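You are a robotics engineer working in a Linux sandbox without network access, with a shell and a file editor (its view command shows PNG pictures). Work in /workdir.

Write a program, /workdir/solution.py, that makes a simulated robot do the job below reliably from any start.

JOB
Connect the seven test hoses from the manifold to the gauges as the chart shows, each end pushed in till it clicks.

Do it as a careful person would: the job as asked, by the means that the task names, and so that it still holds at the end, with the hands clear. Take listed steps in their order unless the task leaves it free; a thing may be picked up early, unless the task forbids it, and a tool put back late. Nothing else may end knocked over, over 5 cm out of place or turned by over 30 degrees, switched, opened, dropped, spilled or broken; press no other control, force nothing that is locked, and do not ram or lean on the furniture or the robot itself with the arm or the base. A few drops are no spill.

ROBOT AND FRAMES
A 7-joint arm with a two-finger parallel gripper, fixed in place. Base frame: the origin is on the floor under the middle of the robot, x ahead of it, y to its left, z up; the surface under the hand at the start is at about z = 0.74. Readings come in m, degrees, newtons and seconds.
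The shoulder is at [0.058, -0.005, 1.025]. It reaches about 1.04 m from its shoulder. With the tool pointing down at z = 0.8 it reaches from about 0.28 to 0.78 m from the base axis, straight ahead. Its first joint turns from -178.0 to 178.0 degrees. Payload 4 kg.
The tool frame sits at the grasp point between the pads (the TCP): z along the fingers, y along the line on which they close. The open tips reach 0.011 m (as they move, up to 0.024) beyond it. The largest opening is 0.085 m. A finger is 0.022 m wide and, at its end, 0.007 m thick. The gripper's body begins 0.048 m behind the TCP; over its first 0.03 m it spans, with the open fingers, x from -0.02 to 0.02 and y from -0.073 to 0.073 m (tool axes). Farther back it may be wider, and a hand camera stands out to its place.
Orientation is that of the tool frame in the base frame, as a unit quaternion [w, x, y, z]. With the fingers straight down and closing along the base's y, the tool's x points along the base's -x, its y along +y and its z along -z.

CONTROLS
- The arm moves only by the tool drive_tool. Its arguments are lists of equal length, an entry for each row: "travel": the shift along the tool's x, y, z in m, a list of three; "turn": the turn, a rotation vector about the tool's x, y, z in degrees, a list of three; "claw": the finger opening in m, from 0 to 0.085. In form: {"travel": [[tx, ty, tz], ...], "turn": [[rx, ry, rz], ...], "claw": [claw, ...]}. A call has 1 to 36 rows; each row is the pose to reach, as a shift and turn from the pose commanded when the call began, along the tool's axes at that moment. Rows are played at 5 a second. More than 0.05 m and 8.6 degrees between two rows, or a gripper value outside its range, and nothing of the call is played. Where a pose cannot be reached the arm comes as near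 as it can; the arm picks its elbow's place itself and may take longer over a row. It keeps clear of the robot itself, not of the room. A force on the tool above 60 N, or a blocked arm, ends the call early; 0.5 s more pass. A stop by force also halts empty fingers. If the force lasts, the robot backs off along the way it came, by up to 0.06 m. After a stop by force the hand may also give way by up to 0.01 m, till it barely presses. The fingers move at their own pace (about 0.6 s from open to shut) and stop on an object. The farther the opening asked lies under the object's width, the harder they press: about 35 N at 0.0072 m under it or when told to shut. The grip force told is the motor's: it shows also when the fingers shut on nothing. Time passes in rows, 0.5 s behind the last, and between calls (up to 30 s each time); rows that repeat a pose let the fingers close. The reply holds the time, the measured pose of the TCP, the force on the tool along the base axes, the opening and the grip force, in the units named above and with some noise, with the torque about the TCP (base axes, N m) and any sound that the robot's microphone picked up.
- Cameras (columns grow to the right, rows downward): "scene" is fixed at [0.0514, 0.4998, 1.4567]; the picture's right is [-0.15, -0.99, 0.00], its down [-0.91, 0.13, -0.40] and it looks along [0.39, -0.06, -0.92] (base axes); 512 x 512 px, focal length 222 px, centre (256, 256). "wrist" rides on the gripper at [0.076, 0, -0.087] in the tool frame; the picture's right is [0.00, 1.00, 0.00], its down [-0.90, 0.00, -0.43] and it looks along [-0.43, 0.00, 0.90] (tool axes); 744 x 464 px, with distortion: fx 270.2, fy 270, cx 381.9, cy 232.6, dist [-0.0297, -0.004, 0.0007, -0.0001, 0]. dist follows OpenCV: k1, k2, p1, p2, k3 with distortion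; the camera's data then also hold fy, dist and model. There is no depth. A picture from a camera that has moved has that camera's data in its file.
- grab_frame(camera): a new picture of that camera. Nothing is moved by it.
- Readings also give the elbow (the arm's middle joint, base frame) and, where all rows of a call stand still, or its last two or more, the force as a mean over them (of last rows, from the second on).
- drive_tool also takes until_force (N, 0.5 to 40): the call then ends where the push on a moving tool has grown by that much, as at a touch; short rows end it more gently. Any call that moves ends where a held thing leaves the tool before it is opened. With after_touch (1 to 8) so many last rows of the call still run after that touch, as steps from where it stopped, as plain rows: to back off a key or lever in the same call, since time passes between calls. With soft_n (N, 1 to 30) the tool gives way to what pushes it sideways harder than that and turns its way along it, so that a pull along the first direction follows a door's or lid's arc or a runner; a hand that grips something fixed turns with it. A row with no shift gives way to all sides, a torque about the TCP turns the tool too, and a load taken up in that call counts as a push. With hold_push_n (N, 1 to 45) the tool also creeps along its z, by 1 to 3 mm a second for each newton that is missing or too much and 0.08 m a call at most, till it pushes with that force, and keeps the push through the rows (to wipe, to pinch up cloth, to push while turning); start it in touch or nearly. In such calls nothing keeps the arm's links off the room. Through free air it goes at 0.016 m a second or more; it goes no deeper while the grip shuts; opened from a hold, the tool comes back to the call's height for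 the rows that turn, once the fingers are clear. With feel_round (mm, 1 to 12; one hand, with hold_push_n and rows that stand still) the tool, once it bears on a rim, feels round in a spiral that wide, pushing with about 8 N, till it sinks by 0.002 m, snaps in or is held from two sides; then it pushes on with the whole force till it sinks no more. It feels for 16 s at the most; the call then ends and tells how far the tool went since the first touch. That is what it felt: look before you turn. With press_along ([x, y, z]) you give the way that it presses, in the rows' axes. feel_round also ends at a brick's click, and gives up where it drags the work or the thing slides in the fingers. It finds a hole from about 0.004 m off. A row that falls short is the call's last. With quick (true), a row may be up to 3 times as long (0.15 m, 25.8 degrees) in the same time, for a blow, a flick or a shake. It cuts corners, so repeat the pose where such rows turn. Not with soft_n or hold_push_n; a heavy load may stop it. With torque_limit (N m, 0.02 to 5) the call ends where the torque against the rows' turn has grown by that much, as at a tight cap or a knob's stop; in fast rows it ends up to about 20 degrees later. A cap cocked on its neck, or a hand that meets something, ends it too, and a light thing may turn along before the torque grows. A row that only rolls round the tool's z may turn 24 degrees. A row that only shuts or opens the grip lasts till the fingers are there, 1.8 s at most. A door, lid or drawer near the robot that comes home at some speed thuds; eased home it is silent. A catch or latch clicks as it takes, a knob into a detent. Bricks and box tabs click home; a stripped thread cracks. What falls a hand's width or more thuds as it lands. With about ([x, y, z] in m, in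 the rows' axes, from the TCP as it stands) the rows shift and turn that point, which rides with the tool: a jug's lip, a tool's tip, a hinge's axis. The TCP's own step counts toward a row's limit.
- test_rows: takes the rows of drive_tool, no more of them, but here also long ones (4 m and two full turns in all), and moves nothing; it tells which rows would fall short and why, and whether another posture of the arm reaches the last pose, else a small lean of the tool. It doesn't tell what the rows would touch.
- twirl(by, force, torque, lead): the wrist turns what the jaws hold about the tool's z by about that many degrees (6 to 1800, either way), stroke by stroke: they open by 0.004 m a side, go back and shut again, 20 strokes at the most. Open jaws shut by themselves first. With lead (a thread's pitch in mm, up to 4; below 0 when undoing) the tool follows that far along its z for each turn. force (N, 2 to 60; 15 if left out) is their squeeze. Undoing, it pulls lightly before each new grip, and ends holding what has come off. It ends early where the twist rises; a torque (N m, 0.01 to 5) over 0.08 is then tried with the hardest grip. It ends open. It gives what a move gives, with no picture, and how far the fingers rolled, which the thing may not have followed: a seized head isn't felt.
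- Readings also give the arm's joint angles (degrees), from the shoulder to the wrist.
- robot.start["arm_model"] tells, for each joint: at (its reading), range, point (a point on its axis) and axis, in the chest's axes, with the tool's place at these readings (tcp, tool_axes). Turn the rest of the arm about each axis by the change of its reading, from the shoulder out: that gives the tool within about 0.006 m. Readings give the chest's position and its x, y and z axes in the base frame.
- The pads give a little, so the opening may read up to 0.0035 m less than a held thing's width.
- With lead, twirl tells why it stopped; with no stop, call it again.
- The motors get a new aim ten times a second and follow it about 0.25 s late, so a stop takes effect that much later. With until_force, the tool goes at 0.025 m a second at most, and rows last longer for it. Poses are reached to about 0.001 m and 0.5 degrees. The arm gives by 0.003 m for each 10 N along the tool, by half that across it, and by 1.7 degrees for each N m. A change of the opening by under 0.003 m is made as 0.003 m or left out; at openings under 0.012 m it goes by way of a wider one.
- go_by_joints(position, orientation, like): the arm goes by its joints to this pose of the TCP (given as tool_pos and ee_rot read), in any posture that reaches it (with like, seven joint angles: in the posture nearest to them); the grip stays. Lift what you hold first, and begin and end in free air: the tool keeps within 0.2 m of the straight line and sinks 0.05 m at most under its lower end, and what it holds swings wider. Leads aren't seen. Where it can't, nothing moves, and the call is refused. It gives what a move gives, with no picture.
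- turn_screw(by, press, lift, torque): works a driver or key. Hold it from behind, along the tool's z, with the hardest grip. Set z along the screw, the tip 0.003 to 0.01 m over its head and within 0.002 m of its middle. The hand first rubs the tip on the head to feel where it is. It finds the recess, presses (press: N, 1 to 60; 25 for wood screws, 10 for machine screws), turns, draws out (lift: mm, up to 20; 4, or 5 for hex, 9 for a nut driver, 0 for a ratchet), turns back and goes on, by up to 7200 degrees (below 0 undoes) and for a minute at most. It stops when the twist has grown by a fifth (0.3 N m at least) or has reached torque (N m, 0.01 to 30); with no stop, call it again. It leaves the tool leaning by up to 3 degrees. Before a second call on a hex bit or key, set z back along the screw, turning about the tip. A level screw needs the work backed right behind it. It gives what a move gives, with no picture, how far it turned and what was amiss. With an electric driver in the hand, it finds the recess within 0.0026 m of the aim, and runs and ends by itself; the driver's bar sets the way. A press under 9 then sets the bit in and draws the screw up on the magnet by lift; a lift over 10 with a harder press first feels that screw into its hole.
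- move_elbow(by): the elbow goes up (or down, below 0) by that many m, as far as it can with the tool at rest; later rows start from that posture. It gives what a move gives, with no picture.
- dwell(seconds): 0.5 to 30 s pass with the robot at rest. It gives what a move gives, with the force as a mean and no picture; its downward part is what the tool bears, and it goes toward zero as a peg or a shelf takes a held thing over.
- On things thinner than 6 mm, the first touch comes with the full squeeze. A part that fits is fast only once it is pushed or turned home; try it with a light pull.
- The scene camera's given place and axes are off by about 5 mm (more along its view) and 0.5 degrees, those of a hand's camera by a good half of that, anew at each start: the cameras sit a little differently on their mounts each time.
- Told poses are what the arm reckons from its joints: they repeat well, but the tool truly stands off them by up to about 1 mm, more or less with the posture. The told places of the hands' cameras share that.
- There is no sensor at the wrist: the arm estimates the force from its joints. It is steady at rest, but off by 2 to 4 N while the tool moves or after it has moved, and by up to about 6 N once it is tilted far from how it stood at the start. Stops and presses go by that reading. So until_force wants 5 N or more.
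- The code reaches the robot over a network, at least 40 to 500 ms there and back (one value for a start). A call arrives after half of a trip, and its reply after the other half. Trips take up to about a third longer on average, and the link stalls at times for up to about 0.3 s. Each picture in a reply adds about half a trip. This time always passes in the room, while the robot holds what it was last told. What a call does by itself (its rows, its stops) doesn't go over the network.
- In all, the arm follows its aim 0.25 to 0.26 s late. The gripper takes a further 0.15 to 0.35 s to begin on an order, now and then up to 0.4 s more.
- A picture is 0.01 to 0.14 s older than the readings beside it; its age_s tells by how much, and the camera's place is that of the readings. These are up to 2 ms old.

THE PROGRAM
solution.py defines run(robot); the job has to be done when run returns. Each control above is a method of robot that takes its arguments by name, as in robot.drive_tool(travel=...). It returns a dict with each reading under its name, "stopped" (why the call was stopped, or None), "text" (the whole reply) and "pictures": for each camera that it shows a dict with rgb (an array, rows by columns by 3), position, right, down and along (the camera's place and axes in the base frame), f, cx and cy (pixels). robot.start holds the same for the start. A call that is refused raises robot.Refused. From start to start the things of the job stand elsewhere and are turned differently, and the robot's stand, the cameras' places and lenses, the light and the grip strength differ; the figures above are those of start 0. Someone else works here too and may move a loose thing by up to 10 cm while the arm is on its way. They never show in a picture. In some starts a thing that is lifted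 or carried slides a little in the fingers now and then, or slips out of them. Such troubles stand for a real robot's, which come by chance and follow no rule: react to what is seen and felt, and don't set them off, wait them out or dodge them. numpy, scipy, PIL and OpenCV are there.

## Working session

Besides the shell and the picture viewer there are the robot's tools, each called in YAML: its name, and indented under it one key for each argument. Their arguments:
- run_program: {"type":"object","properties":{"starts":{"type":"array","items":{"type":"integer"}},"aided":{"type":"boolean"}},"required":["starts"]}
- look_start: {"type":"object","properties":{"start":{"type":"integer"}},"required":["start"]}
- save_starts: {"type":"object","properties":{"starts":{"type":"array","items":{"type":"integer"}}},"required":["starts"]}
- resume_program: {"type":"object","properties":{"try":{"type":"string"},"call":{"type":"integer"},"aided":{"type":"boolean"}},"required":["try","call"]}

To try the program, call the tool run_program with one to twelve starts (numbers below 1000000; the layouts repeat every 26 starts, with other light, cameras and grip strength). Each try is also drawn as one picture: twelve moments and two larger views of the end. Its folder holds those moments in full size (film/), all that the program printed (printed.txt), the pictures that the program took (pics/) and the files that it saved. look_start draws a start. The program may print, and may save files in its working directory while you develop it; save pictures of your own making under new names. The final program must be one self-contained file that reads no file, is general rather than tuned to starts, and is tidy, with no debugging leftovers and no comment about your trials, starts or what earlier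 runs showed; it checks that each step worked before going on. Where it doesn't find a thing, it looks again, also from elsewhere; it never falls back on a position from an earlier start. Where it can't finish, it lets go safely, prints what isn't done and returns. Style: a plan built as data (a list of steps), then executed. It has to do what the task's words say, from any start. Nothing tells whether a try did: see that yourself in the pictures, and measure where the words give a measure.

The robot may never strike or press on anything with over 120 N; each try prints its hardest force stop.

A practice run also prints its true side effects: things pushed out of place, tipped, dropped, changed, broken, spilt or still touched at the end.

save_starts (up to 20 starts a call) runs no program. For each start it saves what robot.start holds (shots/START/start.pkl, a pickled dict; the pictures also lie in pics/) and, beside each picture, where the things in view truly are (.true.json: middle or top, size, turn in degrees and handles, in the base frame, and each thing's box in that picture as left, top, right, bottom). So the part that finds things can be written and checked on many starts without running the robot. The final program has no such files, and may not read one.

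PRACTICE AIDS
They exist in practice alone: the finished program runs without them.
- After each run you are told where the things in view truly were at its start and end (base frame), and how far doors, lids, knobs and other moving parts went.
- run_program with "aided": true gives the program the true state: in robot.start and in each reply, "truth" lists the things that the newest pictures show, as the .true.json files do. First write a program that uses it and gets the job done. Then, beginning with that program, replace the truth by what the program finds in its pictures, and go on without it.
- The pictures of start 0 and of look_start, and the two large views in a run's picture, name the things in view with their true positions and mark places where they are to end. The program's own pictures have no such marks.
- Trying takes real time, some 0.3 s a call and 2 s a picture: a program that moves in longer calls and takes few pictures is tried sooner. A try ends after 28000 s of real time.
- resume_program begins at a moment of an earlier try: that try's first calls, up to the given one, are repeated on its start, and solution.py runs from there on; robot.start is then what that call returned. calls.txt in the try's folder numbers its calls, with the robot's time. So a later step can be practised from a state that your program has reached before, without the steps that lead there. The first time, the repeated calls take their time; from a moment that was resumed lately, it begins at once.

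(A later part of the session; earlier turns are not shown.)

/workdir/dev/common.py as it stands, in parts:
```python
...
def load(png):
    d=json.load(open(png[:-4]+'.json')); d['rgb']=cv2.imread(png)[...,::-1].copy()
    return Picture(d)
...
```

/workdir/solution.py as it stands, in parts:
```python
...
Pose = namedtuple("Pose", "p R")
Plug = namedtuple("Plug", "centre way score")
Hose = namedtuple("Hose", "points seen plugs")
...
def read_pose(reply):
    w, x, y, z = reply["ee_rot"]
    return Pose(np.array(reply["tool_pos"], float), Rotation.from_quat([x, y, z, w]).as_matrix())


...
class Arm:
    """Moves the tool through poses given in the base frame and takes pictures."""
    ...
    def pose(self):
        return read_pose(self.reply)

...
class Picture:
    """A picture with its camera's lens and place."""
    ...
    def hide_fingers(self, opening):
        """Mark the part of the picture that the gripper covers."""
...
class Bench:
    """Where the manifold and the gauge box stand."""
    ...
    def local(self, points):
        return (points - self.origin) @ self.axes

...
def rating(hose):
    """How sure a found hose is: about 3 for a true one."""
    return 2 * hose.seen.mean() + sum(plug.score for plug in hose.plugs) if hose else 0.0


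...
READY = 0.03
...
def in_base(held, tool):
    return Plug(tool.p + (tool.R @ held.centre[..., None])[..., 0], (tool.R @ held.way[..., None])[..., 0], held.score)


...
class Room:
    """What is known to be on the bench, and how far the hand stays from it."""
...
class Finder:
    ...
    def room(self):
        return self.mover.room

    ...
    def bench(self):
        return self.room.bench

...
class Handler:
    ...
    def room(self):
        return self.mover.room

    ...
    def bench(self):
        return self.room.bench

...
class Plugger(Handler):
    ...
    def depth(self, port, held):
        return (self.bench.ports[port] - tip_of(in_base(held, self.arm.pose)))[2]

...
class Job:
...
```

```bash
cd /workdir && cat src/i_hands.py src/j_plugger.py src/k_job.py
```

```text
# ---------------------------------------------------------------- handling hoses

Choice = namedtuple("Choice", "cost handle grasp")
CARRY_HEIGHT = 0.33
LANE = -0.085


class Handler:
    """Picks hoses up, carries them and lays them down."""

    def __init__(self, mover):
        self.arm, self.mover, self.random = mover.arm, mover, mover.random
        self.colour = self.held = None

    @property
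    def room(self):
        return self.mover.room

    @property
    def bench(self):
        return self.room.bench

    def grasp_costs(self, poses, claw, hoses, floor=0.001):
        """What speaks against coming down to tool poses and shutting the fingers there."""
        cost = np.full(len(poses.p), np.inf)
        fits = (self.room.gaps(poses, claw, [])[0] > floor) & (self.mover.reach(poses) < 0.73) & (poses.R[:, 2, 2] < -0.3)
        if fits.any():
            poses = pick_out(poses, fits)
            stages = [(0, claw), (0, claw - 0.01), (0.012, claw), (0.03, claw), (0.06, claw)]
            solid, fingers, body = np.min([self.room.gaps(shifted(poses, rise * UP), opening, hoses)
                                           for rise, opening in stages], 0)
            strain = np.maximum(*(self.mover.postures(shifted(poses, rise * UP))[1] for rise in (0, 0.06)))
            cost[fits] = (np.where(solid > floor, strain, np.inf) + 500 * over(0.004, fingers) + 80 * over(0.005, body)
                          + 3 * abs(poses.R[:, 2, 1]))
        return cost

    def best_grasp(self, colour, handles, tilts, rolls, depths, claws, flips, chance):
        best = Choice(np.inf, None, None)
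        for handle in handles:
            hoses = self.room.others(colour) + [without(self.room.hoses[colour], handle)]
            for claw in claws:
                grasps = Grasp(*combinations(np.radians(tilts), np.radians(rolls), depths, claw, flips))
                cost = (self.grasp_costs(grasp_pose(handle, grasps), claw, hoses, 0.001 * (handle.score > 0))
                        + 300 * over(0.006, grasps.depth) + 20 * (max(depths) - grasps.depth) + 60 * (claws[0] - claw)
                        + abs(grasps.tilt - np.radians(tilts[0])) * (6 if len(flips) == 1 else 0.5)
                        + chance * self.random.random())
                k = cost.argmin()
                best = min(best, Choice(cost[k], handle, Grasp(*(values[k] for values in grasps))), key=lambda c: c.cost)
        return best

    def plugging_grasp(self, colour, chance):
        """The best grasp that leaves a plug's nose free and in the camera's view."""
        plugs = [plug for plug in self.room.hoses[colour].plugs if plug.score > 0.5]
        rolls = [0, -5, 5, *range(10, 351, 10)]
        return self.best_grasp(colour, plugs, (50, 46, 55), rolls, (0.004, 0.0058, 0.008, 0.01), (0.028, 0.023), [1], chance)

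    def moving_grasp(self, colour, chance):
        """The best grasp of any kind: on a plug, or else on the hose itself."""
        hose = self.room.hoses[colour]
        plugs = [plug for plug in hose.plugs if plug.score > 0.5]
        tilts = (0, 20, -20, 40, -40)
        best = self.best_grasp(colour, plugs, tilts, (0, -10, 10, -30, 30), (0.003, 0.006), (0.028, 0.023), [1, -1], chance)
        if best.cost > 2.5:
            points, ways = hose.points.copy(), unit(np.gradient(hose.points, axis=0))
            points[:, 2] = np.maximum(points[:, 2], TABLE + 0.003)
            stretches = [Plug(points[k], ways[k], 0) for k in range(3, len(points) - 8, 3) if hose.seen[k - 2:k + 3].min() > 0.35
                         and all(np.linalg.norm(points[k] - self.room.ferrule(port)) > 0.12 for port in self.room.anchors(colour))]
            other = self.best_grasp(colour, stretches, tilts, [0], (0.002, 0.006), [0.02], [1, -1], chance)
            best = min(best, other, key=lambda choice: choice.cost)
        return best

    def pick(self, colour, choice, pictures):
        """Take a hose as chosen, after a last look at it, and lift it a little."""
        arm, (_, handle, grasp) = self.arm, choice
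        is_plug = handle.score > 0
        self.mover.travel(shifted(grasp_pose(handle, grasp), 0.06 * UP))
        picture = arm.look()
        arm.aim = picture.tool
        if is_plug:
            handle = fit_plug(pictures + [picture], colour, handle, 0.5, 300)
            in_view = picture.shows(picture.project(handle.centre + np.outer([-0.03, 0, 0.02], handle.way))).all()
            if in_view and fit_plug([picture], colour, handle, 0.15).score < 0.55 * handle.score:
                raise Setback(f"the {colour} plug is no longer where it was")
        pose = grasp_pose(handle, grasp)
        pose = shifted(pose, over(0.001, self.room.gaps(stacked([pose]), grasp.claw, [])[0][0]) * UP)
        arm.move(shifted(pose, 0.02 * UP), claw=grasp.claw)
        if arm.lower(0.02 if is_plug else 0.022, 8, 0.004) and arm.pose.p[2] > pose.p[2] + 0.003:
            raise Setback("the fingers came down on something")
        held = in_tool(handle, arm.pose)
        arm.move(claw=0, rest=1)
        if not (0.0125 < arm.opening < 0.0195 if is_plug else 0.001 < arm.opening < 0.006):
            raise Setback(f"the fingers did not get hold of the {colour} hose")
        self.colour, self.held = colour, held
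        arm.move(shifted(arm.aim, 0.06 * UP))

    def route(self, goal, trail):
        """Places for the held end on its way to a goal, around the standing hoses (bench frame).

        A loose hose is lifted till it hangs, and comes down trailing its other end from the trail's end.
        """
        bench, anchors = self.bench, self.room.anchors(self.colour)
        here = bench.local(tip_of(in_base(self.held, self.arm.pose)))
        if anchors:
            root = bench.local(bench.ports[anchors[0]])
            def outward(end):
                if abs(end[0]) < 0.19 and end[1] > -0.03:
                    return [[*end[:2], 0.18], [*(0.35 * root + 0.65 * end)[:2], 0.255], [root[0], -0.02, 0.275]]
                return [[*(0.25 * root + 0.75 * end)[:1], end[1] if end[1] > 0 else min(end[1], LANE), 0.16],
                        [*(0.6 * root + 0.4 * end)[:1], min(end[1], -0.06) if end[1] < 0 else 0, 0.245]]
            places = outward(here) + outward(goal)[::-1]
        else:
            side = np.sign(here[0])
            places = [[*here[:2], 0.19], [side * max(abs(here[0]), 0.25), 0.7 * here[1], CARRY_HEIGHT]]
            if side * trail[0] < 0.2:
                places += [[side * 0.24, LANE, CARRY_HEIGHT], [0, LANE - 0.02, CARRY_HEIGHT]]
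            places += [[*trail[:2], 0.29], [*(0.7 * trail + 0.3 * goal)[:1], trail[1], 0.19],
                       [*(0.25 * trail + 0.75 * goal)[:1], min(trail[1], goal[1]), 0.13]]
        return bench.world(places)

    def carry(self, goal, trail=None):
        bench = self.bench
        places = self.route(bench.local(tip_of(in_base(self.held, goal))), None if trail is None else bench.local(trail))
        self.mover.carry(self.colour, self.held, places, goal)

    def resting_place(self, soon):
        """A pose in which to lay the held end down so that it can be taken well, and where its hose will trail."""
        bench, room, anchors = self.bench, self.room, self.room.anchors(self.colour)
        x, y, angle = combinations(np.arange(-0.4, 0.41, 0.04), np.arange(-0.1, 0.17, 0.03), np.radians(np.arange(0, 360, 15)))
        plugs = Plug(bench.world(np.c_[x, y, np.full(len(x), 0.0075)]), heading(angle + bench.yaw - np.pi / 2), 1)
        lines = plugs.centre[:, None] + np.linspace(0.02, -0.1 if anchors else -0.26, 12)[:, None] * plugs.way[:, None]
        local = bench.local(lines)
        cost = 30 * over(0.05, hose_gap(lines, room.others(self.colour))).mean(1) + 2 * abs(np.sin(angle))
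        cost += 2 * np.linalg.norm(plugs.centre - self.arm.pose.p, axis=1) + (0 if soon else 15 * over(0.06, local[..., 1]).mean(1))
        cost[(room.solid_gap(lines + 0.025 * UP).min(1) < 0.03) | (local[..., 1].min(1) < TABLE_EDGE + 0.05)
             | (abs(local[..., 0]).max(1) > 0.52) | ((abs(x) < 0.22) & (y > -0.06))] = np.inf
        for port in anchors:
            span = (plugs.centre - bench.ports[port]) * [1, 1, 0]
            cost += 30 * abs(np.linalg.norm(span, axis=1) - 0.25) + 10 * (1 - dot(unit(span), plugs.way))
        order = np.argsort(cost)[:120]
        plugs = Plug(plugs.centre[order], plugs.way[order], 1)
        poses = holding(self.held, tip_of(plugs) + 0.004 * UP, plugs.way, UP)
        cost = (cost[order] + self.grasp_costs(poses, 0.028, room.others(self.colour)) + self.grasp_costs(
            grasp_pose(plugs, Grasp(np.radians(50), 0, 0.0058, 0.028, 1)), 0.028, room.others(self.colour)))
        k = cost.argmin()
        if not np.isfinite(cost[k]):
            raise Setback("there is no place to lay a hose down")
        return pick_out(poses, k), lines[order[k]]

    def lay_down(self, soon):
        """Lay the held hose down in a free place, to be plugged in soon or later."""
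        pose, line = self.resting_place(soon)
        self.carry(shifted(pose, 0.04 * UP), line[-1])
        self.arm.lower(0.043, 6, 0.005)
        self.room.hoses[self.colour] = Hose(np.linspace(line[-1], line[1], 40), None, [in_base(self.held, pose)])
        self.let_go()
        self.arm.move(shifted(self.arm.aim, 0.06 * UP))

    def let_go(self, claw=READY):
        self.arm.move(claw=claw, rest=1)
        self.colour = self.held = None


# ---------------------------------------------------------------- plugging in

class Plugger(Handler):
    """Brings held plugs into ports and pushes them home."""

    def lean_costs(self, port, leans):
        """What speaks against the hand leaning these ways at a port."""
        top, hoses = self.bench.ports[port], self.room.others(self.colour)
        cost, gaps = np.zeros(len(leans)), []
        for held, depth in ((self.held, 0.007), (self.held, -0.05), (pushing_grip(), 0.012)):
            poses = holding(held, top - depth * UP, -UP, leans)
            cost = np.maximum(cost, self.mover.postures(poses)[1])
            gaps.append(self.room.gaps(poses, 0.02, hoses))
        solid, fingers, body = np.min(gaps, 0)
        return cost + 600 * over(0.004, solid) + 200 * over(0.005, fingers) + 70 * over(0.02, body)

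    def trail_cost(self, port, side):
        """What speaks against leaving the other end on this side, in front of the manifold's row."""
        bench, hoses = self.bench, self.room.others(self.colour)
        x = bench.local(bench.ports[port])[0]
        zone = lattice(bench.world([x + side * 0.27, LANE, 0.005]), bench.ex, bench.ey, 0.08, 0.04, 0.02)
        plug = Plug(bench.world([[x + side * 0.27, LANE, 0.008]]), unit(side * bench.ex - 0.25 * bench.ey)[None], 1)
        standing = [hose for hose in hoses if not hose.plugs]
        taking = self.grasp_costs(grasp_pose(plug, Grasp(np.radians(50), 0, 0.0058, 0.028, 1)), 0.028, standing)[0]
        return 5 * (hose_gap(zone, hoses) < 0.015).mean() + min(taking, 4)

    def bring(self, port):
        """Carry the held plug to above a port. Gives the way the hand leans, and where the other end was left."""
        bench, top = self.bench, self.bench.ports[port]
        leans = heading(bench.yaw + np.radians(np.arange(80, 281, 10)))
        cost, trail = self.lean_costs(port, leans), None
        if not self.room.anchors(self.colour):
            now = np.sign(bench.local(self.arm.pose.p)[0])
            costs = {side: cost + self.trail_cost(port, side) + 0.6 * (side != now) + 1.5 * over(side * leans @ bench.ex, -0.5)
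                     for side in (-1, 1)}
            side = min(costs, key=lambda side: costs[side].min())
            cost, trail = costs[side], bench.world([bench.local(top)[0] + side * 0.33, LANE, 0])
        if cost.min() > 12:
            raise Setback(f"the hand has no room at port {PORTS[port]}")
        lean = leans[cost.argmin()]
        self.carry(holding(self.held, top + 0.05 * UP, -UP, lean), None if trail is None else trail + 0.04 * lean)
        return lean, trail

    def line_up(self, port, lean, height):
        """Hold the plug upright over a port, by what the camera shows of it in the fingers."""
        arm = self.arm
        picture = arm.look()
        self.held = fit_held([picture], self.held, HEXAGON)
        if arm.opening < 0.0125 or self.held.score < 0.4:
            raise Setback("the plug is no longer held well")
        arm.aim = picture.tool
        arm.move(holding(self.held, self.bench.ports[port] + height * UP, -UP, lean), step=0.01, degrees=4, rest=1)

    def depth(self, port, held):
        return (self.bench.ports[port] - tip_of(in_base(held, self.arm.pose)))[2]

    def enter(self, port, lean):
        """Feel for the hole with the plug's tip, always at the likeliest spot that is left."""
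        arm, top = self.arm, self.bench.ports[port]
        arm.move(holding(self.held, top + 0.012 * UP, -UP, lean), step=0.015)
        self.line_up(port, lean, 0.005)
        step, side = 0.00025, np.cross(UP, lean)
        spots = lattice(np.zeros(3), lean, side, 0.007, 0.004, step)
        for spread in (1.0, 1.4, 2.0, 2.5):
            self.line_up(port, lean, 0.003)
            belief = np.exp(-0.5 * ((spots @ lean / 0.0016) ** 2 + (spots @ side / 0.0005) ** 2) / spread ** 2)
            for _ in range(round(4 * spread)):
                spot = spots.reshape(-1, 3)[ndimage.gaussian_filter(belief, 0.0006 / step).argmax()]
                arm.move(holding(self.held, top + spot + 0.003 * UP, -UP, lean), rest=1)
                arm.lower(0.009, 5, 0.0012)
                if 0.0008 < self.depth(port, self.held) < 0.003:
                    arm.lower(0.004, 8, 0.001)
                if self.depth(port, self.held) > 0.0028:
                    way = self.held.way - arm.aim.R.T @ spot / (0.025 - HEXAGON)
                    self.held = Plug(self.held.centre + HEXAGON * (self.held.way - unit(way)), unit(way), self.held.score)
                    return
                belief *= 1 - 0.9 * np.exp(-0.5 * (np.linalg.norm(spots - spot, axis=-1) / 0.0008) ** 4)
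                arm.move(shifted(arm.aim, (0.003 + self.depth(port, self.held)) * UP))
            arm.move(shifted(arm.aim, 0.002 * UP), rest=1)
        raise Setback(f"the plug did not find port {PORTS[port]}")

    def push(self, port, held, lean, force, offsets, enough=1.0):
        """Press a plug down its port while the hand is kept over it, at one offset after another, till it clicks."""
        arm, clicks = self.arm, self.arm.clicks
        line = holding(held, self.bench.ports[port] - self.depth(port, held) * UP, -UP, lean)
        arm.move(line, degrees=2, rest=2)
        unloaded, sunk, drift, offsets = arm.force[2], 0.0, np.zeros(3), list(offsets)
        for _ in range(10 + 3 * len(offsets)):
            load = arm.force[2] - unloaded
            if arm.clicks > clicks or self.depth(port, held) > enough:
                break
            astray = (line.p + offsets[0] - arm.pose.p) * [1, 1, 0]
            if load > force - 2 and np.linalg.norm(astray) < 0.0008:
                offsets.pop(0)
                if not offsets:
                    break
                astray = (line.p + offsets[0] - arm.pose.p) * [1, 1, 0]
            deeper = np.clip((force - load) / 2000, -0.002, 0.004)
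            drift = (drift + 0.8 * astray) * (1 + deeper / sunk * 0.5 if sunk > 0.005 else 1)
            sunk += deeper
            arm.move(shifted(line, drift - sunk * UP), step=0.003, rest=2)
        arm.move(shifted(line, (arm.pose.p - line.p) * UP), step=0.008)
        return arm.clicks > clicks

    def seat(self, port, lean):
        """Push a plug in as far as it goes easily, then take it by the ferrule and push on its shoulder."""
        arm, top, grip = self.arm, self.bench.ports[port], pushing_grip()
        side = np.cross(UP, lean)
        if self.push(port, self.held, lean, 11, [np.zeros(3)], 0.0075):
            return
        depth = min(self.depth(port, self.held), 0.007)
        if depth < 0.004:
            raise Setback(f"the plug sticks at the mouth of port {PORTS[port]}")
        offsets = [0.001 * (a * lean + b * side) for a, b in
                   ((0, 0), (1.5, 0), (-1.5, 0), (0, 1.3), (0, -1.3), (3, 0), (-3, 0), (4.5, 0), (-4.5, 0))]
        for force in (25, 32):
            arm.move(claw=0.022, rest=1)
            arm.move(holding(grip, top - depth * UP, -UP, lean), step=0.01)
            arm.move(claw=0, rest=1)
            self.held = grip
            if not 0.006 < arm.opening < 0.0125:
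                raise Setback(f"the plug did not stay in port {PORTS[port]}")
            if self.push(port, grip, lean, force, offsets):
                return
        raise Setback(f"the plug did not click in port {PORTS[port]}")

    def leave(self, lean):
        """Let go of a seated plug and draw the hand back from it."""
        self.let_go(0.022)
        ways = stacked([shifted(self.arm.aim, back * lean + rise * UP) for back, rise in ((0.05, 0.05), (0.035, 0.05), (0.02, 0.05), (0, 0.05))])
        self.arm.move(pick_out(ways, (self.mover.postures(ways)[1] + np.arange(4)).argmin()))
        self.arm.move(claw=READY)

    def plug_in(self, port):
        room, colour = self.room, self.colour
        lean, trail = self.bring(port)
        self.enter(port, lean)
        self.seat(port, lean)
        room.seated[port] = colour
        start = room.ferrule(room.anchors(colour)[0])
        if trail is None:
            points = curve(start, 0.18 * UP, room.ferrule(port), 0.18 * UP)
        else:
            end = trail + 0.25 * (start - trail) * (self.bench.ex ** 2).sum() * [1, 1, 0] + 0.01 * UP
            points = curve(start, 0.13 * UP, end, 0.3 * (start - end))
        room.hoses[colour] = Hose(points, None, [])
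        self.leave(lean)


# ---------------------------------------------------------------- the job

Step = namedtuple("Step", "title action tries")


class Job:
    def __init__(self, robot):
        self.arm = Arm(robot)
        self.mover = Mover(self.arm)
        self.finder = Finder(self.mover)
        self.hand = Plugger(self.mover)
        self.setbacks = 0

    @property
    def room(self):
        return self.mover.room

    def shift(self, colour, pictures, soon):
        """Move a hose to a place where it can be taken well. Tells whether it could be got hold of."""
        choice = self.hand.moving_grasp(colour, self.setbacks)
        if choice.cost > 4 + 2 * self.setbacks:
            return False
        self.hand.pick(colour, choice, pictures)
        self.hand.lay_down(soon)
        return True

    def connect(self, colour, port):
        """Take a free plug of a hose and push it home in a port."""
        for shifts in range(3):
            if port in self.room.seated:
                return
            pictures = self.finder.locate(colour)
            choice = self.hand.plugging_grasp(colour, self.setbacks)
            if choice.cost < 3 + 2 * shifts or not self.shift(colour, pictures, True):
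                if not np.isfinite(choice.cost):
                    break
                self.hand.pick(colour, choice, pictures)
                return self.hand.plug_in(port)
        raise Setback(f"no plug of the {colour} hose can be taken")

    def recover(self):
        """Get the hand free and into the open after a setback."""
        arm, hand = self.arm, self.hand
        for action in ("lay down", "open", "rise"):
            try:
                if action == "lay down" and hand.held and arm.opening > 0.002 and arm.claw == 0:
                    arm.move(shifted(arm.pose, 0.03 * UP))
                    hand.lay_down(True)
                elif action == "open":
                    hand.let_go()
                elif action == "rise":
                    arm.move(shifted(arm.aim, over(TABLE + 0.13, arm.aim.p[2]) * UP))
            except Setback:
                continue

    def preparation(self):
        return [Step("find the bench", self.finder.find_bench, 3),
                Step("find the hoses", partial(self.finder.survey, CHART), 2)]

    def connections(self):
        order = sorted(CHART, key=lambda colour: -ENDS[colour][1])
        return [Step(f"plug the {colour} hose into {PORTS[port]}", partial(self.connect, colour, port), 5)
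                for colour in order for port in ENDS[colour]]

    def perform(self, step):
        """Try a step till it has worked. Tells whether it has."""
        for self.setbacks in range(step.tries):
            try:
                step.action()
                return True
            except Setback as setback:
                print(f"{step.title}: {setback}")
                self.recover()
        return False


def run(robot):
    job = Job(robot)
    for step in job.preparation():
        if not job.perform(step):
            print(f"Not done: could not {step.title}.")
            return
    for step in job.connections():
        if not job.perform(step):
            print(f"Not done: could not {step.title}.")
```

```bash
cd /workdir && cat dev/hooks.py dev/common.py dev/t_survey.py dev/lab.py dev/resume17.py; ls runs; ls runs/021*; ls start0 start0/pics
```

```text
# ---- development hooks (not part of the final program)
import pickle as _pk, time as _tm
np.set_printoptions(suppress=True,linewidth=170,precision=4)
LOG=[]; _TXT=open('log.txt','w'); NPIC=[0]; CALLS=[0]
def log(*a):
    _TXT.write(' '.join(str(x) for x in a)+'\n'); _TXT.flush()
def plain(x):
    if isinstance(x,Picture): return ('pic',getattr(x,'index',None))
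    if isinstance(x,Bench): return ('bench',x.origin[0],x.origin[1],x.yaw)
    if isinstance(x,(tuple,list)): return [plain(y) for y in x]
    if isinstance(x,dict): return {k:plain(v) for k,v in x.items()}
    return x
def rec(kind,**k):
    LOG.append(dict(kind=kind,call=CALLS[0],**plain(k)))
def dump(): _pk.dump(LOG,open('log.pkl','wb'))
class Counted:
    def __init__(s,r): s._r=r; s.start=r.start; s.Refused=r.Refused; s.truth=None
    def __getattr__(s,n):
        f=getattr(s._r,n)
        def g(**k):
            CALLS[0]+=1
            try: r=f(**k)
            except s._r.Refused as e:
                log(CALLS[0],n,'REFUSED',str(e)[:300]); raise
            if r.get('truth'): s.truth=r['truth']
            if 'joint angles' in r:
                extra=[l for l in r['text'].splitlines() if l.startswith('heard') or 'reach' in l or 'short' in l]
                log(CALLS[0],n[:5],r['time'],len(k.get('travel',[])),'q',[int(a) for a in r['joint angles']],'z%.4f'%r['tool_pos'][2],'F',r.get('mean force',r['wrist_force']),'o',r['opening'],r['grip_force'],r['stopped'] or '',extra or '', ('like',[int(a) for a in k['like']]) if 'like' in k and np.abs(np.array(k['like'])-r['joint angles']).max()>8 else '')
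            return r
        return g
_look=Arm.look
def _look2(self,camera='wrist'):
    p=_look(self,camera); p.index=CALLS[0]
    rec('pic',index=p.index,camera=camera,tool=p.tool,opening=self.opening,mount=self.mount.copy(),balance=self.balance.copy(),truth=getattr(self.robot,'truth',None),pose=self.pose)
    log(CALLS[0],'PIC',camera)
    return p
Arm.look=_look2
def watch(name):
    f=globals()[name]
    def g(*a,**k):
        t=_tm.process_time(); r=f(*a,**k); rec(name,args=a,kw=k,result=r,cpu=_tm.process_time()-t); return r
    globals()[name]=g
import glob, json, pickle, sys, time, os
for _f in sorted(glob.glob('/workdir/src/*.py')):
    exec(compile(open(_f).read(), _f, 'exec'))
def load(png):
    d=json.load(open(png[:-4]+'.json')); d['rgb']=cv2.imread(png)[...,::-1].copy()
    return Picture(d)
def pics(run,cam='wrist'): return [load(f) for f in sorted(glob.glob(f'/workdir/runs/{run}/pics/*_{cam}.png'))]
def save(name,img): cv2.imwrite(f'/workdir/v/{name}.png',np.clip(img,0,255).astype(np.uint8)[...,::-1] if img.ndim==3 else np.clip(img,0,255).astype(np.uint8))
def grid(ims,n):
    h=max(i.shape[0] for i in ims); w=max(i.shape[1] for i in ims)
    ims=[np.pad(i,((0,h-i.shape[0]),(0,w-i.shape[1]),(0,0))) for i in ims]
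    ims+= [np.zeros_like(ims[0])]*(-len(ims)%n)
    return np.vstack([np.hstack(ims[i:i+n]) for i in range(0,len(ims),n)])
S14=(0,2,6,12,14,15,17,18,20,23,24,25)
def cal14(s):
    o,yaw,m=pickle.load(open('/workdir/cal14.pkl','rb'))[s]
    P=pics(f'014_start{s}')[1:]
    for p in P: p.remount(m)
    return Bench(o[0],o[1],yaw),m,P
def truth(s):
    T=[]
    for c in ('scene','wrist'):
        for t in json.load(open(f'/workdir/shots/{s%26}/pics/000_{c}.true.json'))['things']:
            if not any(t['name']==u['name'] and t['centre']==u['centre'] for u in T): T.append(t)
    return T
EYE=Pose(np.array([0.076,0,-0.087]),np.array([[0,-0.9026,-0.4305],[1,0,0],[0,-0.4305,0.9026]]))
def tool_of(p,eye=EYE):
    R=p.told.R@eye.R.T
    return Pose(p.told.p-R@eye.p,R)
def prep14(s):
    b,m,P=cal14(s)
    g=lattice(b.world([0,0.05,0.003]),b.ex,b.ey,0.42,0.1,0.004)
    im=sample(P[0].rgb,P[0].project(g)); grey=np.median(im[abs(b.local(g)[...,0])>0.2],0)
    for k,p in enumerate(P):
        p.rgb*=grey.mean()/grey
        p.tool=tool_of(p); p.hide_fingers(0.085 if k<8 else (0.03,0.017,0,0)[k-8])
    return b,m,P
def draw_plug(img,p,pl,col=(255,0,255),z=1):
    side=unit(np.cross(pl.way,pl.centre-p.position))
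    prof=[(-25,4.4),(-13,4.4),(-13,6),(-9,6),(-8.2,8.4),(12.2,8.4),(13,3.5),(25,3.5)]
    pts=np.array([pl.centre+(s*pl.way+r*side)/1000 for s,r in prof+[(s,-r) for s,r in prof[::-1]]])
    cv2.polylines(img,[((p.project(pts)+0.5)*z*16-8).astype(np.int32)],True,col,1,cv2.LINE_AA,4)
np.set_printoptions(suppress=True,linewidth=170,precision=4)
def tri(obs):
    A=np.zeros((3,3));b=np.zeros(3)
    for c,uv in obs:
        d=c.rays(np.array(uv,float))[0]; M=np.eye(3)-np.outer(d,d); A+=M; b+=M@c.position
    return np.linalg.solve(A,b)
COL=dict(red=(255,0,0),orange=(255,140,0),yellow=(255,255,0),green=(0,255,0),blue=(0,120,255),white=(255,0,255),black=(0,255,255))
class Run:
    def __init__(s,name):
        s.dir=sorted(glob.glob(f'/workdir/runs/{name}*'))[-1] if not os.path.isdir(f'/workdir/runs/{name}') else f'/workdir/runs/{name}'
        s.log=pickle.load(open(s.dir+'/log.pkl','rb')); s.meta={e['index']:e for e in s.log if e['kind']=='pic'}
        s.files=sorted(glob.glob(s.dir+'/pics/*.png'),key=lambda f:int(os.path.basename(f).split('_')[0])); s.cache={}
        s.files=[f for f in s.files if not os.path.basename(f).startswith('000')]
        s.file=dict(zip(sorted(s.meta),s.files[-len(s.meta):] if len(s.files)>=len(s.meta) else s.files))
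    def pic(s,i):
        if isinstance(i,(tuple,list)): i=i[1]
        if i not in s.cache:
            e=s.meta[i]; p=load(s.file[i]); p.index=i
            if e['camera']=='wrist':
                p.tool=Pose(*e['tool']); p.rgb*=e['balance']; p.remount(e['mount']); p.hide_fingers(e['opening'])
            if len(s.cache)>25: s.cache.clear()
            s.cache[i]=p
        return s.cache[i]
    def of(s,kind): return [e for e in s.log if e['kind']==kind]
def un_hose(h): return Hose(h[0],h[1],[Plug(*p) for p in h[2]])
def un_bench(b): return Bench(*b[1:])
def draw_hose(img,p,h,c,z=1):
    cv2.polylines(img,[((p.project(h.points)+0.5)*z*16-8).astype(np.int32)],False,COL[c],1,cv2.LINE_AA,4)
    for pl in h.plugs: draw_plug(img,p,pl,COL[c],z)
def u8(p): return np.ascontiguousarray(np.clip(p.rgb,0,255).astype(np.uint8))
exec(open('/workdir/dev/common.py').read())
import multiprocessing as mp
cv2.setNumThreads(1)
def one(n):
    R=Run(n); out={}; txt=n+': '
    for e in R.of('find_hose'):
        P,c,b=e['args']
        if c not in os.environ.get('C',c): continue
        P=[R.pic(i) for i in P]; b=un_bench(b)
        t=time.process_time(); h=find_hose(P,c,b); t=time.process_time()-t
        out.setdefault(c,[]).append((plain(h),[p.index for p in P],t))
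    for c,v in out.items():
        v.sort(key=lambda x:-(rating(un_hose(x[0])) if x[0] else 0))
        txt+='  ## %-6s '%c+' || '.join('%.1fs %.2f %s'%(t,h[1].mean(),' '.join('%.2f'%p[2] for p in h[2])) if h else 'none' for h,_,t in v)
    p=R.pic(list(R.meta)[1]); p.remount(R.meta[list(R.meta)[-1]]['mount']); im=u8(p)
    for c,v in out.items():
        if v[0][0]: draw_hose(im,p,un_hose(v[0][0]),c)
    return n,out,txt,im[:380]
def plain(h): return h and [h.points,h.seen,[tuple(p) for p in h.plugs]]
names=sys.argv[1:] or ['015_start2','015_start15']+[f'016_start{s}' for s in (0,6,12,18,20,23,25)]
with mp.Pool(2) as pool: res=pool.map(one,names)
for r in res: print(r[2])
pickle.dump({r[0]:r[1] for r in res},open('/workdir/v/survey.pkl','wb'))
save('m',grid([r[3] for r in res],2))
def revive(robot,run='017_start0',start=0,call=53):
    st=_pk.load(open(f'/workdir/shots/{start}/start.pkl','rb'))
    now=dict(robot.start)
    class R: pass
    c=Counted(robot); c.start=st
    j=Job(c); LG=_pk.load(open(f'/workdir/runs/{run}/log.pkl','rb'))
    pe=[e for e in LG if e['kind']=='pic' and e['call']<=call and e['camera']=='wrist']
    j.arm.mount=pe[-1]['mount']; j.arm.balance=pe[-1]['balance']
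    j.mover.room=Room(Bench(*[e for e in LG if e['kind']=='survey'][0]['bench'][1:]))
    CALLS[0]=call
    log('keys',list(now))
    j.arm.reply=now; j.arm.aim=read_pose(now)
    return j,LG
def L(j,p): return (j.bench.local(p)*1000).round(1)
def H(h): return '%s pitch %.1f yaw %.1f %.2f'%((h.centre*1000).round(1),np.degrees(np.arctan2(h.way[0],h.way[2])),np.degrees(h.way[1]),h.score)
def tr(j,colour):
    T=[t for t in (j.arm.robot.truth or []) if t['name']==colour+' hose plug']
    return ' '.join('T%s tilt %s'%(L(j,np.array(t['centre'])),t.get('tilt')) for t in T if np.linalg.norm(t['centre']-j.arm.pose.p)<0.08)
def revive(robot,run='017_start0',start=0,call=53):
    st=_pk.load(open(f'/workdir/shots/{start}/start.pkl','rb'))
    now=dict(robot.start)
    class R: pass
    c=Counted(robot); c.start=st
    j=Job(c); LG=_pk.load(open(f'/workdir/runs/{run}/log.pkl','rb'))
    pe=[e for e in LG if e['kind']=='pic' and e['call']<=call and e['camera']=='wrist']
    j.arm.mount=pe[-1]['mount']; j.arm.balance=pe[-1]['balance']
    j.mover.room=Room(Bench(*[e for e in LG if e['kind']=='survey'][0]['bench'][1:]))
    CALLS[0]=call
    log('keys',list(now))
    j.arm.reply=now; j.arm.aim=read_pose(now)
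    return j,LG
002_start1
004_start0
005_start0
006_start0
007_start0
008_start0
009_start0
010_start0
011_start0
012_start0
013_start0
014_start0
014_start12
014_start14
014_start15
014_start17
014_start18
014_start2
014_start20
014_start23
014_start24
014_start25
014_start6
015_start15
015_start2
016_start0
016_start12
016_start17
016_start18
016_start20
016_start23
016_start25
016_start6
017_start0
017_start14
018_start0
019_start0
020_start0
021_start14
calls.txt
film
film.png
log.txt
pics
printed.txt
probe.pkl
solution.py
start0:
pics

start0/pics:
000_scene.json
000_scene.png
000_wrist.json
000_wrist.png
```

View /workdir/start0/pics/000_scene.png

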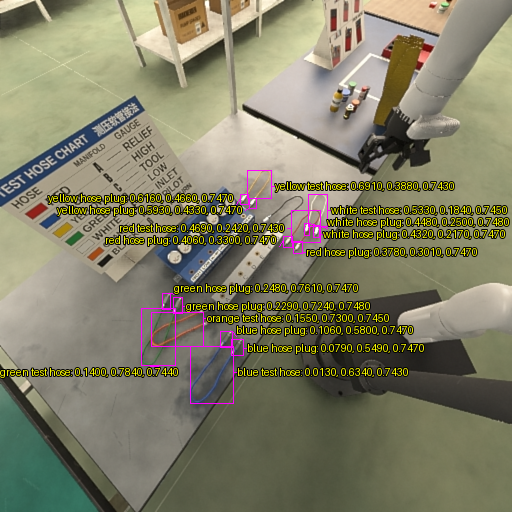

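```bash
cd /workdir && ls v | head -50; cat dev/v_top.py; python3 -c "
import pickle,numpy as np
r=pickle.load(open('rough.pkl','rb'))
for k in range(26):
    x,y,yaw=r[k]; print(k,'r %.2f bearing %.0f skew %.0f'%(np.hypot(x,y),np.degrees(np.arctan2(y,x)),np.degrees(yaw-np.arctan2(y,x))))
"
```

```text
a.png
full.png
hand.png
m.png
m2.png
o_a.png
s0.png
sc_a.png
sc_b.png
survey.pkl
top.png
w0.png
exec(open('/workdir/dev/common.py').read())
ims=[]
for name in sys.argv[1:]:
    r=Run(name); b=un_bench(r.of('survey')[0]['bench'])
    P=[r.pic(i) for i in sorted(r.meta)[7:17]]
    g=lattice(b.world([0,0.02,0.004]),b.ex,-b.ey,0.5,0.24,0.00125)
    best=np.full(g.shape[:2],9.); im=np.zeros(g.shape,np.float32)
    for p in P:
        uv=p.project(g); d=np.linalg.norm(g-p.position,axis=-1)+9*~p.shows(uv); m=d<best; im[m]=sample(p.rgb,uv)[m]; best=np.minimum(best,d)
    im=np.ascontiguousarray(np.clip(im,0,255).astype(np.uint8)); cv2.putText(im,name,(330,370),0,0.6,(255,0,255),2); ims.append(im)
save('top',grid(ims,2))
0 r 0.58 bearing 56 skew -8
1 r 0.51 bearing 52 skew -4
2 r 0.44 bearing 5 skew 4
3 r 0.46 bearing 46 skew 0
4 r 0.52 bearing 53 skew -8
5 r 0.47 bearing 46 skew 0
6 r 0.58 bearing 48 skew -4
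7 r 0.51 bearing 46 skew -8
8 r 0.51 bearing 5 skew -4
9 r 0.46 bearing 46 skew 4
10 r 0.47 bearing 53 skew -8
11 r 0.61 bearing 45 skew 0
12 r 0.61 bearing 42 skew 4
13 r 0.47 bearing 47 skew 0
14 r 0.51 bearing 40 skew 4
15 r 0.60 bearing 0 skew -4
16 r 0.52 bearing -31 skew -12
17 r 0.62 bearing -55 skew -36
18 r 0.60 bearing 42 skew 4
19 r 0.57 bearing 57 skew -12
20 r 0.41 bearing -7 skew 4
21 r 0.52 bearing 56 skew -12
22 r 0.52 bearing 53 skew -8
23 r 0.57 bearing 40 skew 4
24 r 0.62 bearing -35 skew -12
25 r 0.41 bearing 9 skew -8
```

```bash
cd /workdir
cat > dev/hooks.py <<'EOF'


# ---- development hooks (not part of the final program)
import pickle as _pk, time as _tm, traceback as _tb
np.set_printoptions(suppress=True,linewidth=170,precision=4)
LOG=[]; _TXT=open('log.txt','w'); CALLS=[0]; JOB=[None]; STEP=[0]
def log(*a):
    _TXT.write(' '.join(str(x) for x in a)+'\n'); _TXT.flush()
def plain(x):
    if isinstance(x,Picture): return ('pic',getattr(x,'index',None))
    if isinstance(x,Bench): return ('bench',x.origin[0],x.origin[1],x.yaw)
    if isinstance(x,(tuple,list)): return [plain(y) for y in x]
    if isinstance(x,dict): return {k:plain(v) for k,v in x.items()}
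    if isinstance(x,np.ndarray): return x.copy()
    return x
def rec(kind,**k):
    LOG.append(dict(kind=kind,call=CALLS[0],**plain(k)))
def dump(): _pk.dump(LOG,open('log.pkl','wb'))
class Counted:
    def __init__(s,r): s._r=r; s.start=r.start; s.Refused=r.Refused; s.truth=None; s.time=0
    def __getattr__(s,n):
        f=getattr(s._r,n)
        def g(**k):
            CALLS[0]+=1
            try: r=f(**k)
            except s._r.Refused as e:
                log(CALLS[0],n,'REFUSED',str(e)[:300]); raise
            if r.get('truth'): s.truth=r['truth']
            if 'joint angles' in r:
                s.time=r['time']
                extra=[l for l in r['text'].splitlines() if l.startswith('heard') or 'reach' in l or 'short' in l]
                like=('like',[int(a) for a in k['like']]) if 'like' in k and np.abs(np.array(k['like'])-r['joint angles']).max()>12 else ''
                odd=(r['stopped'] and 'until_force' not in k) or extra
                log(('!' if odd else '')+str(CALLS[0]),n[:5],r['time'],len(k.get('travel',[])),'q',[int(a) for a in r['joint angles']],LL(np.array(r['tool_pos'])),'F',r.get('mean force',r['wrist_force']),'o',r['opening'],r['grip_force'],r['stopped'] or '',extra or '',like)
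                LOG.append(dict(kind='move',call=CALLS[0],n=n,time=r['time'],q=r['joint angles'],pose=tuple(read_pose(r)),F=r.get('mean force',r['wrist_force']),o=r['opening']))
            return r
        return g
def LL(p):
    j=JOB[0]
    return '(%.1f %.1f %.1f)'%tuple(j.mover.room.bench.local(p)*1000) if j and j.mover.room else str(p)
def PL(pl):
    b=JOB[0].mover.room.bench; w=pl.way@b.axes
    return '%s az%.0f el%.0f s%.2f'%(LL(pl.centre),np.degrees(np.arctan2(w[1],w[0])),np.degrees(np.arcsin(w[2])),pl.score)
def HH(h): return '%s pitch %.1f yaw %.1f %.2f'%((h.centre*1000).round(1),np.degrees(np.arctan2(h.way[0],h.way[2])),np.degrees(h.way[1]),h.score)
def TT(colour,near=None,r=0.08):
    j=JOB[0]; near=j.arm.pose.p if near is None else near
    T=[t for t in (j.arm.robot.truth or []) if t['name']==f'{colour} hose plug']
    return ' '.join('T%s tilt %s'%(LL(np.array(t['centre'])),t.get('tilt')) for t in T if np.linalg.norm(t['centre']-near)<r)
_look=Arm.look
def _look2(self,camera='wrist'):
    p=_look(self,camera); p.index=CALLS[0]
    rec('pic',index=p.index,camera=camera,tool=p.tool,opening=self.opening,mount=self.mount.copy(),balance=self.balance.copy(),truth=getattr(self.robot,'truth',None),pose=self.pose)
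    log(CALLS[0],'PIC',camera)
    return p
Arm.look=_look2
def state(j):
    a=j.arm; room=j.mover.room
    return dict(step=STEP[0],mount=a.mount,balance=a.balance,eyes=np.array(a.eyes),eye=a.eye,aim=a.aim,claw=a.claw,clicks=a.clicks,
      reply={k:v for k,v in a.reply.items() if k not in('pictures','truth')},bench=room and room.bench,hoses=room and room.hoses,seated=room and room.seated,colour=j.hand.colour,held=j.hand.held,
      extra={k:v for k,v in vars(j).items() if isinstance(v,(int,float,list,dict,set,str))})
def un_hose(h): return Hose(h[0],h[1],[Plug(*p) for p in h[2]])
def restore(j,s):
    a=j.arm; a.mount,a.balance,a.eyes,a.eye,a.aim,a.claw,a.clicks=s['mount'],s['balance'],list(s['eyes']),Pose(*s['eye']),Pose(*s['aim']),s['claw'],s['clicks']
    a.reply=s['reply']; room=j.mover.room=Room(Bench(*s['bench'][1:]))
    room.hoses={c:un_hose(h) for c,h in s['hoses'].items()}; room.seated=dict(s['seated'])
    j.hand.colour=s['colour']; j.hand.held=s['held'] and Plug(*s['held']); vars(j).update(s['extra'])
def watch(name,owner=None,say=None,keep=False,before=None):
    f=getattr(owner,name) if owner else globals()[name]
    def g(*a,**k):
        b=a[1:] if owner else a
        if keep: rec('state',at=name,args=b,state=state(JOB[0]))
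        if before: log('>',CALLS[0],name,before(*a,**k))
        t=_tm.process_time()
        try: r=f(*a,**k)
        except Setback as e:
            log('<',CALLS[0],name,'SETBACK',e); raise
        t=_tm.process_time()-t
        rec(name,args=b,kw=k,result=r,cpu=t)
        if say: log('<',CALLS[0],name,'%.1fs'%t,say(r,*a,**k))
        return r
    setattr(owner,name,g) if owner else globals().__setitem__(name,g)
def GG(c): return 'none' if c.handle is None else 'cost %.1f %s tilt %.0f roll %.0f depth %.1f claw %.0f flip %d'%(c.cost,PL(c.handle),np.degrees(c.grasp.tilt),np.degrees(c.grasp.roll),c.grasp.depth*1000,c.grasp.claw*1000,c.grasp.flip)
def HO(h): return 'none' if not h else 'r%.2f '%(rating(h) if h.seen is not None else 0)+' | '.join(PL(p) for p in h.plugs)
def AZ(v):
    w=v@JOB[0].mover.room.bench.axes; return '%.0f'%np.degrees(np.arctan2(w[1],w[0]))
exec(open('/workdir/dev/watches.py').read()) if False else None
EOF
sed -i '$ d' dev/hooks.py
cat > dev/watches.py <<'EOF'
watch('find_hose'); watch('calibrate',say=lambda r,*a:str(r[1]*1000)); watch('follow_hose')
watch('fit_held',say=lambda r,*a:HH(r)+' from '+HH(a[1])+' '+TT(JOB[0].hand.colour)+' M'+LL(in_base(r,a[0][0].tool).centre))
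watch('survey',Finder,lambda r,*a:''.join('\n     %s %s'%(c,HO(h)) for c,h in r.items()))
watch('locate',Finder,lambda r,s,c:'%s %d pics %s %s'%(c,len(r),HO(s.room.hoses[c]),TT(c,r=9)),keep=True)
watch('plugging_grasp',Handler,lambda r,*a:GG(r),keep=True); watch('moving_grasp',Handler,lambda r,*a:GG(r))
watch('pick',Handler,lambda r,s,*a:'o %.4f '%s.arm.opening+HH(s.held),keep=True)
watch('resting_place',Handler,lambda r,s,*a:PL(in_base(s.held,r[0]))+' trail '+LL(r[1][-1]),keep=True)
watch('bring',Plugger,lambda r,s,*a:'lean '+AZ(r[0])+(' trail '+LL(r[1]) if r[1] is not None else ''),keep=True)
watch('enter',Plugger,lambda r,s,p,l:'depth %.1f '%(s.depth(p,s.held)*1000)+TT(s.colour),keep=True)
watch('push',Plugger,lambda r,s,p,h,*a:'%s depth %.1f '%(r,s.depth(p,h)*1000)+TT(s.colour))
watch('seat',Plugger,keep=True); watch('leave',Plugger,keep=True); watch('recover',Job,lambda *a:'',keep=True)
_perform=Job.perform
def _perform2(self,step):
    rec('state',at='step',args=[step.title],state=state(self)); dump()
    log('=====',CALLS[0],'t=%.0f'%self.arm.robot.time,step.title)
    ok=_perform(self,step); STEP[0]+=1
    if not ok: log('===== FAILED',step.title)
    return ok
Job.perform=_perform2
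_init=Job.__init__
def _init2(self,robot):
    _init(self,robot); JOB[0]=self
Job.__init__=_init2
def print(*a): log('PRINT',*a)
def revive(robot,name,call,at=None):
    import glob,builtins
    d=sorted(glob.glob(f'/workdir/runs/{name}*'))[-1]; start=int(d.split('start')[-1])
    L=_pk.load(open(d+'/log.pkl','rb')); s=[e for e in L if e['kind']=='state' and e['call']==call and at in(None,e['at'])][0]
    st,sight=[e for e in L if e['kind']=='origin'][0]['data']
    c=Counted(robot); c.start=st
    j=Job.__new__(Job); mv=Arm.move; lk=Arm.look
    Arm.move=lambda *a,**k:None
    def fake_look(self,*a):
        p=Picture(st['pictures']['wrist']); p.tool=read_pose(st); p.hide_fingers(READY); return p
    Arm.look=fake_look; j.__init__(c); Arm.move=mv; Arm.look=lk
    restore(j,s['state']); CALLS[0]=call; STEP[0]=s['state']['step']; c.time=s['state']['reply']['time']
    LOG.append(dict(kind='origin',call=call,data=(st,None)))
    return j,s
def guarded(f):
    import builtins
    try: f()
    except Exception:
        log(_tb.format_exc()); builtins.print('EXC',_tb.format_exc().splitlines()[-1])
    finally:
        j=JOB[0]
        if j and j.mover.room: rec('state',at='end',args=[],state=state(j)); builtins.print('seated',len(j.mover.room.seated),'t',j.arm.robot.time,'calls',CALLS[0])
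        dump()
def origin(robot):
    st={k:v for k,v in robot.start.items() if k!='truth'}; st['pictures']={'wrist':st['pictures']['wrist']}
    LOG.append(dict(kind='origin',call=0,data=(st,None)))
EOF
cat > dev/full.py <<'EOF'
_run=run
def run(robot):
    origin(robot); guarded(lambda:_run(Counted(robot)))
EOF
cat > mk.sh <<'EOF'
#!/bin/bash
cd /workdir; if [ -z "$1" ]; then cat src/*.py > solution.py; else (cat src/*.py dev/hooks.py dev/watches.py; echo "$2"; cat dev/$1.py) > solution.py; fi; python3 -m py_compile solution.py
EOF
cat > lg.sh <<'EOF'
#!/bin/bash
grep -vE "PIC|^[0-9]+ (drive|go_by)" $(ls -d /workdir/runs/$1*|tail -1)/log.txt | cut -c1-${2:-190}
EOF
./mk.sh full && export OMP_NUM_THREADS=1 OPENBLAS_NUM_THREADS=1 && time python3 dev/t_survey.py
```

```text
015_start2:   ## white  3.6s 0.73 0.65 0.66 || 2.1s 0.43 0.53 0.53  ## black  2.9s 0.54 0.69 0.63 || 1.3s 0.36 0.50 0.41  ## yellow 2.5s 0.74 0.83 0.83 || none  ## orange 3.3s 0.79 0.81 0.79 || none  ## red    3.2s 0.79 0.76 0.73 || none  ## green  2.3s 0.75 0.81 0.86 || none  ## blue   2.8s 0.75 0.78 0.76 || 2.0s 0.38 0.53 0.40
015_start15:   ## white  3.1s 0.76 0.68 0.70 || 1.6s 0.35 0.54  ## black  2.2s 0.59 0.60 0.54 || 1.6s 0.25 0.52 0.27  ## yellow 1.1s 0.62 0.80 0.72 || none  ## orange 2.3s 0.76 0.75 0.84 || none  ## red    2.9s 0.72 0.82 0.79 || 1.8s 0.29 0.47  ## green  2.7s 0.70 0.80 0.80 || none  ## blue   3.0s 0.76 0.74 0.73 || 2.1s 0.30 0.48 0.36
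016_start0:   ## white  3.5s 0.79 0.79 0.77 || 1.8s 0.40 0.50 0.00  ## black  3.2s 0.63 0.65 0.74 || 1.2s 0.30 0.47  ## yellow 2.2s 0.69 0.80 0.79 || none  ## orange 3.0s 0.75 0.84 0.89 || none  ## red    3.2s 0.76 0.80 0.85 || none  ## green  2.8s 0.72 0.78 0.83 || none  ## blue   2.3s 0.71 0.65 0.69 || 1.8s 0.25 0.51 0.21
016_start6:   ## white  3.6s 0.70 0.73 0.77 || 1.8s 0.38 0.54 0.44  ## black  2.8s 0.58 0.64 0.62 || none  ## yellow 2.4s 0.72 0.75 0.79 || none  ## orange 2.6s 0.75 0.80 0.77 || none  ## red    3.2s 0.79 0.76 0.76 || none  ## green  2.8s 0.75 0.80 0.72 || none  ## blue   2.6s 0.74 0.70 0.71 || 2.2s 0.37 0.54 0.39
016_start12:   ## white  3.7s 0.72 0.69 0.68 || 1.9s 0.51 0.47 0.47  ## black  2.9s 0.53 0.52 0.63 || 2.3s 0.23 0.49 0.48  ## yellow 3.6s 0.74 0.78 0.87 || none  ## orange 3.0s 0.78 0.84 0.79 || none  ## red    3.4s 0.79 0.80 0.76 || none  ## green  3.0s 0.70 0.82 0.82 || none  ## blue   3.4s 0.73 0.81 0.83 || 2.2s 0.34 0.62 0.22
016_start18:   ## white  3.2s 0.74 0.76 0.73 || 2.3s 0.52 0.52 0.44  ## black  2.9s 0.58 0.70 0.40 || 2.4s 0.35 0.44 0.49  ## yellow 2.6s 0.74 0.90 0.81 || none  ## orange 2.5s 0.78 0.81 0.86 || none  ## red    3.2s 0.79 0.75 0.76 || none  ## green  2.6s 0.77 0.77 0.82 || none  ## blue   2.6s 0.78 0.76 0.70 || 1.5s 0.23 0.50
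016_start20:   ## white  3.5s 0.75 0.66 0.69 || 1.9s 0.30 0.57 0.18  ## black  3.1s 0.53 0.60 0.64 || none  ## yellow 2.6s 0.72 0.81 0.80 || none  ## orange 3.1s 0.78 0.79 0.76 || none  ## red    2.8s 0.80 0.76 0.84 || none  ## green  2.3s 0.71 0.82 0.77 || none  ## blue   3.2s 0.77 0.74 0.77 || 1.8s 0.27 0.47
016_start23:   ## white  2.5s 0.72 0.68 0.69 || 2.7s 0.33 0.46 0.40  ## black  2.5s 0.58 0.72 0.66 || 1.5s 0.29 0.46 0.21  ## yellow 2.2s 0.69 0.77 0.79 || none  ## orange 3.5s 0.66 0.77 0.77 || none  ## red    3.0s 0.80 0.80 0.79 || 1.9s 0.20 0.62  ## green  2.6s 0.72 0.86 0.85 || none  ## blue   3.1s 0.76 0.74 0.78 || 1.9s 0.23 0.44 0.21
016_start25:   ## white  3.1s 0.72 0.67 0.68 || 2.3s 0.38 0.52 0.30  ## black  3.2s 0.65 0.71 0.59 || 2.5s 0.37 0.48 0.52  ## yellow 2.1s 0.73 0.74 0.73 || none  ## orange 3.4s 0.78 0.80 0.79 || none  ## red    2.9s 0.76 0.79 0.81 || 1.8s 0.41 0.62 0.33  ## green  2.5s 0.74 0.78 0.79 || none  ## blue   2.3s 0.72 0.68 0.68 || 1.9s 0.30 0.56 0.58
real	2m17.923s
user	4m4.273s
sys	0m1.802s
```

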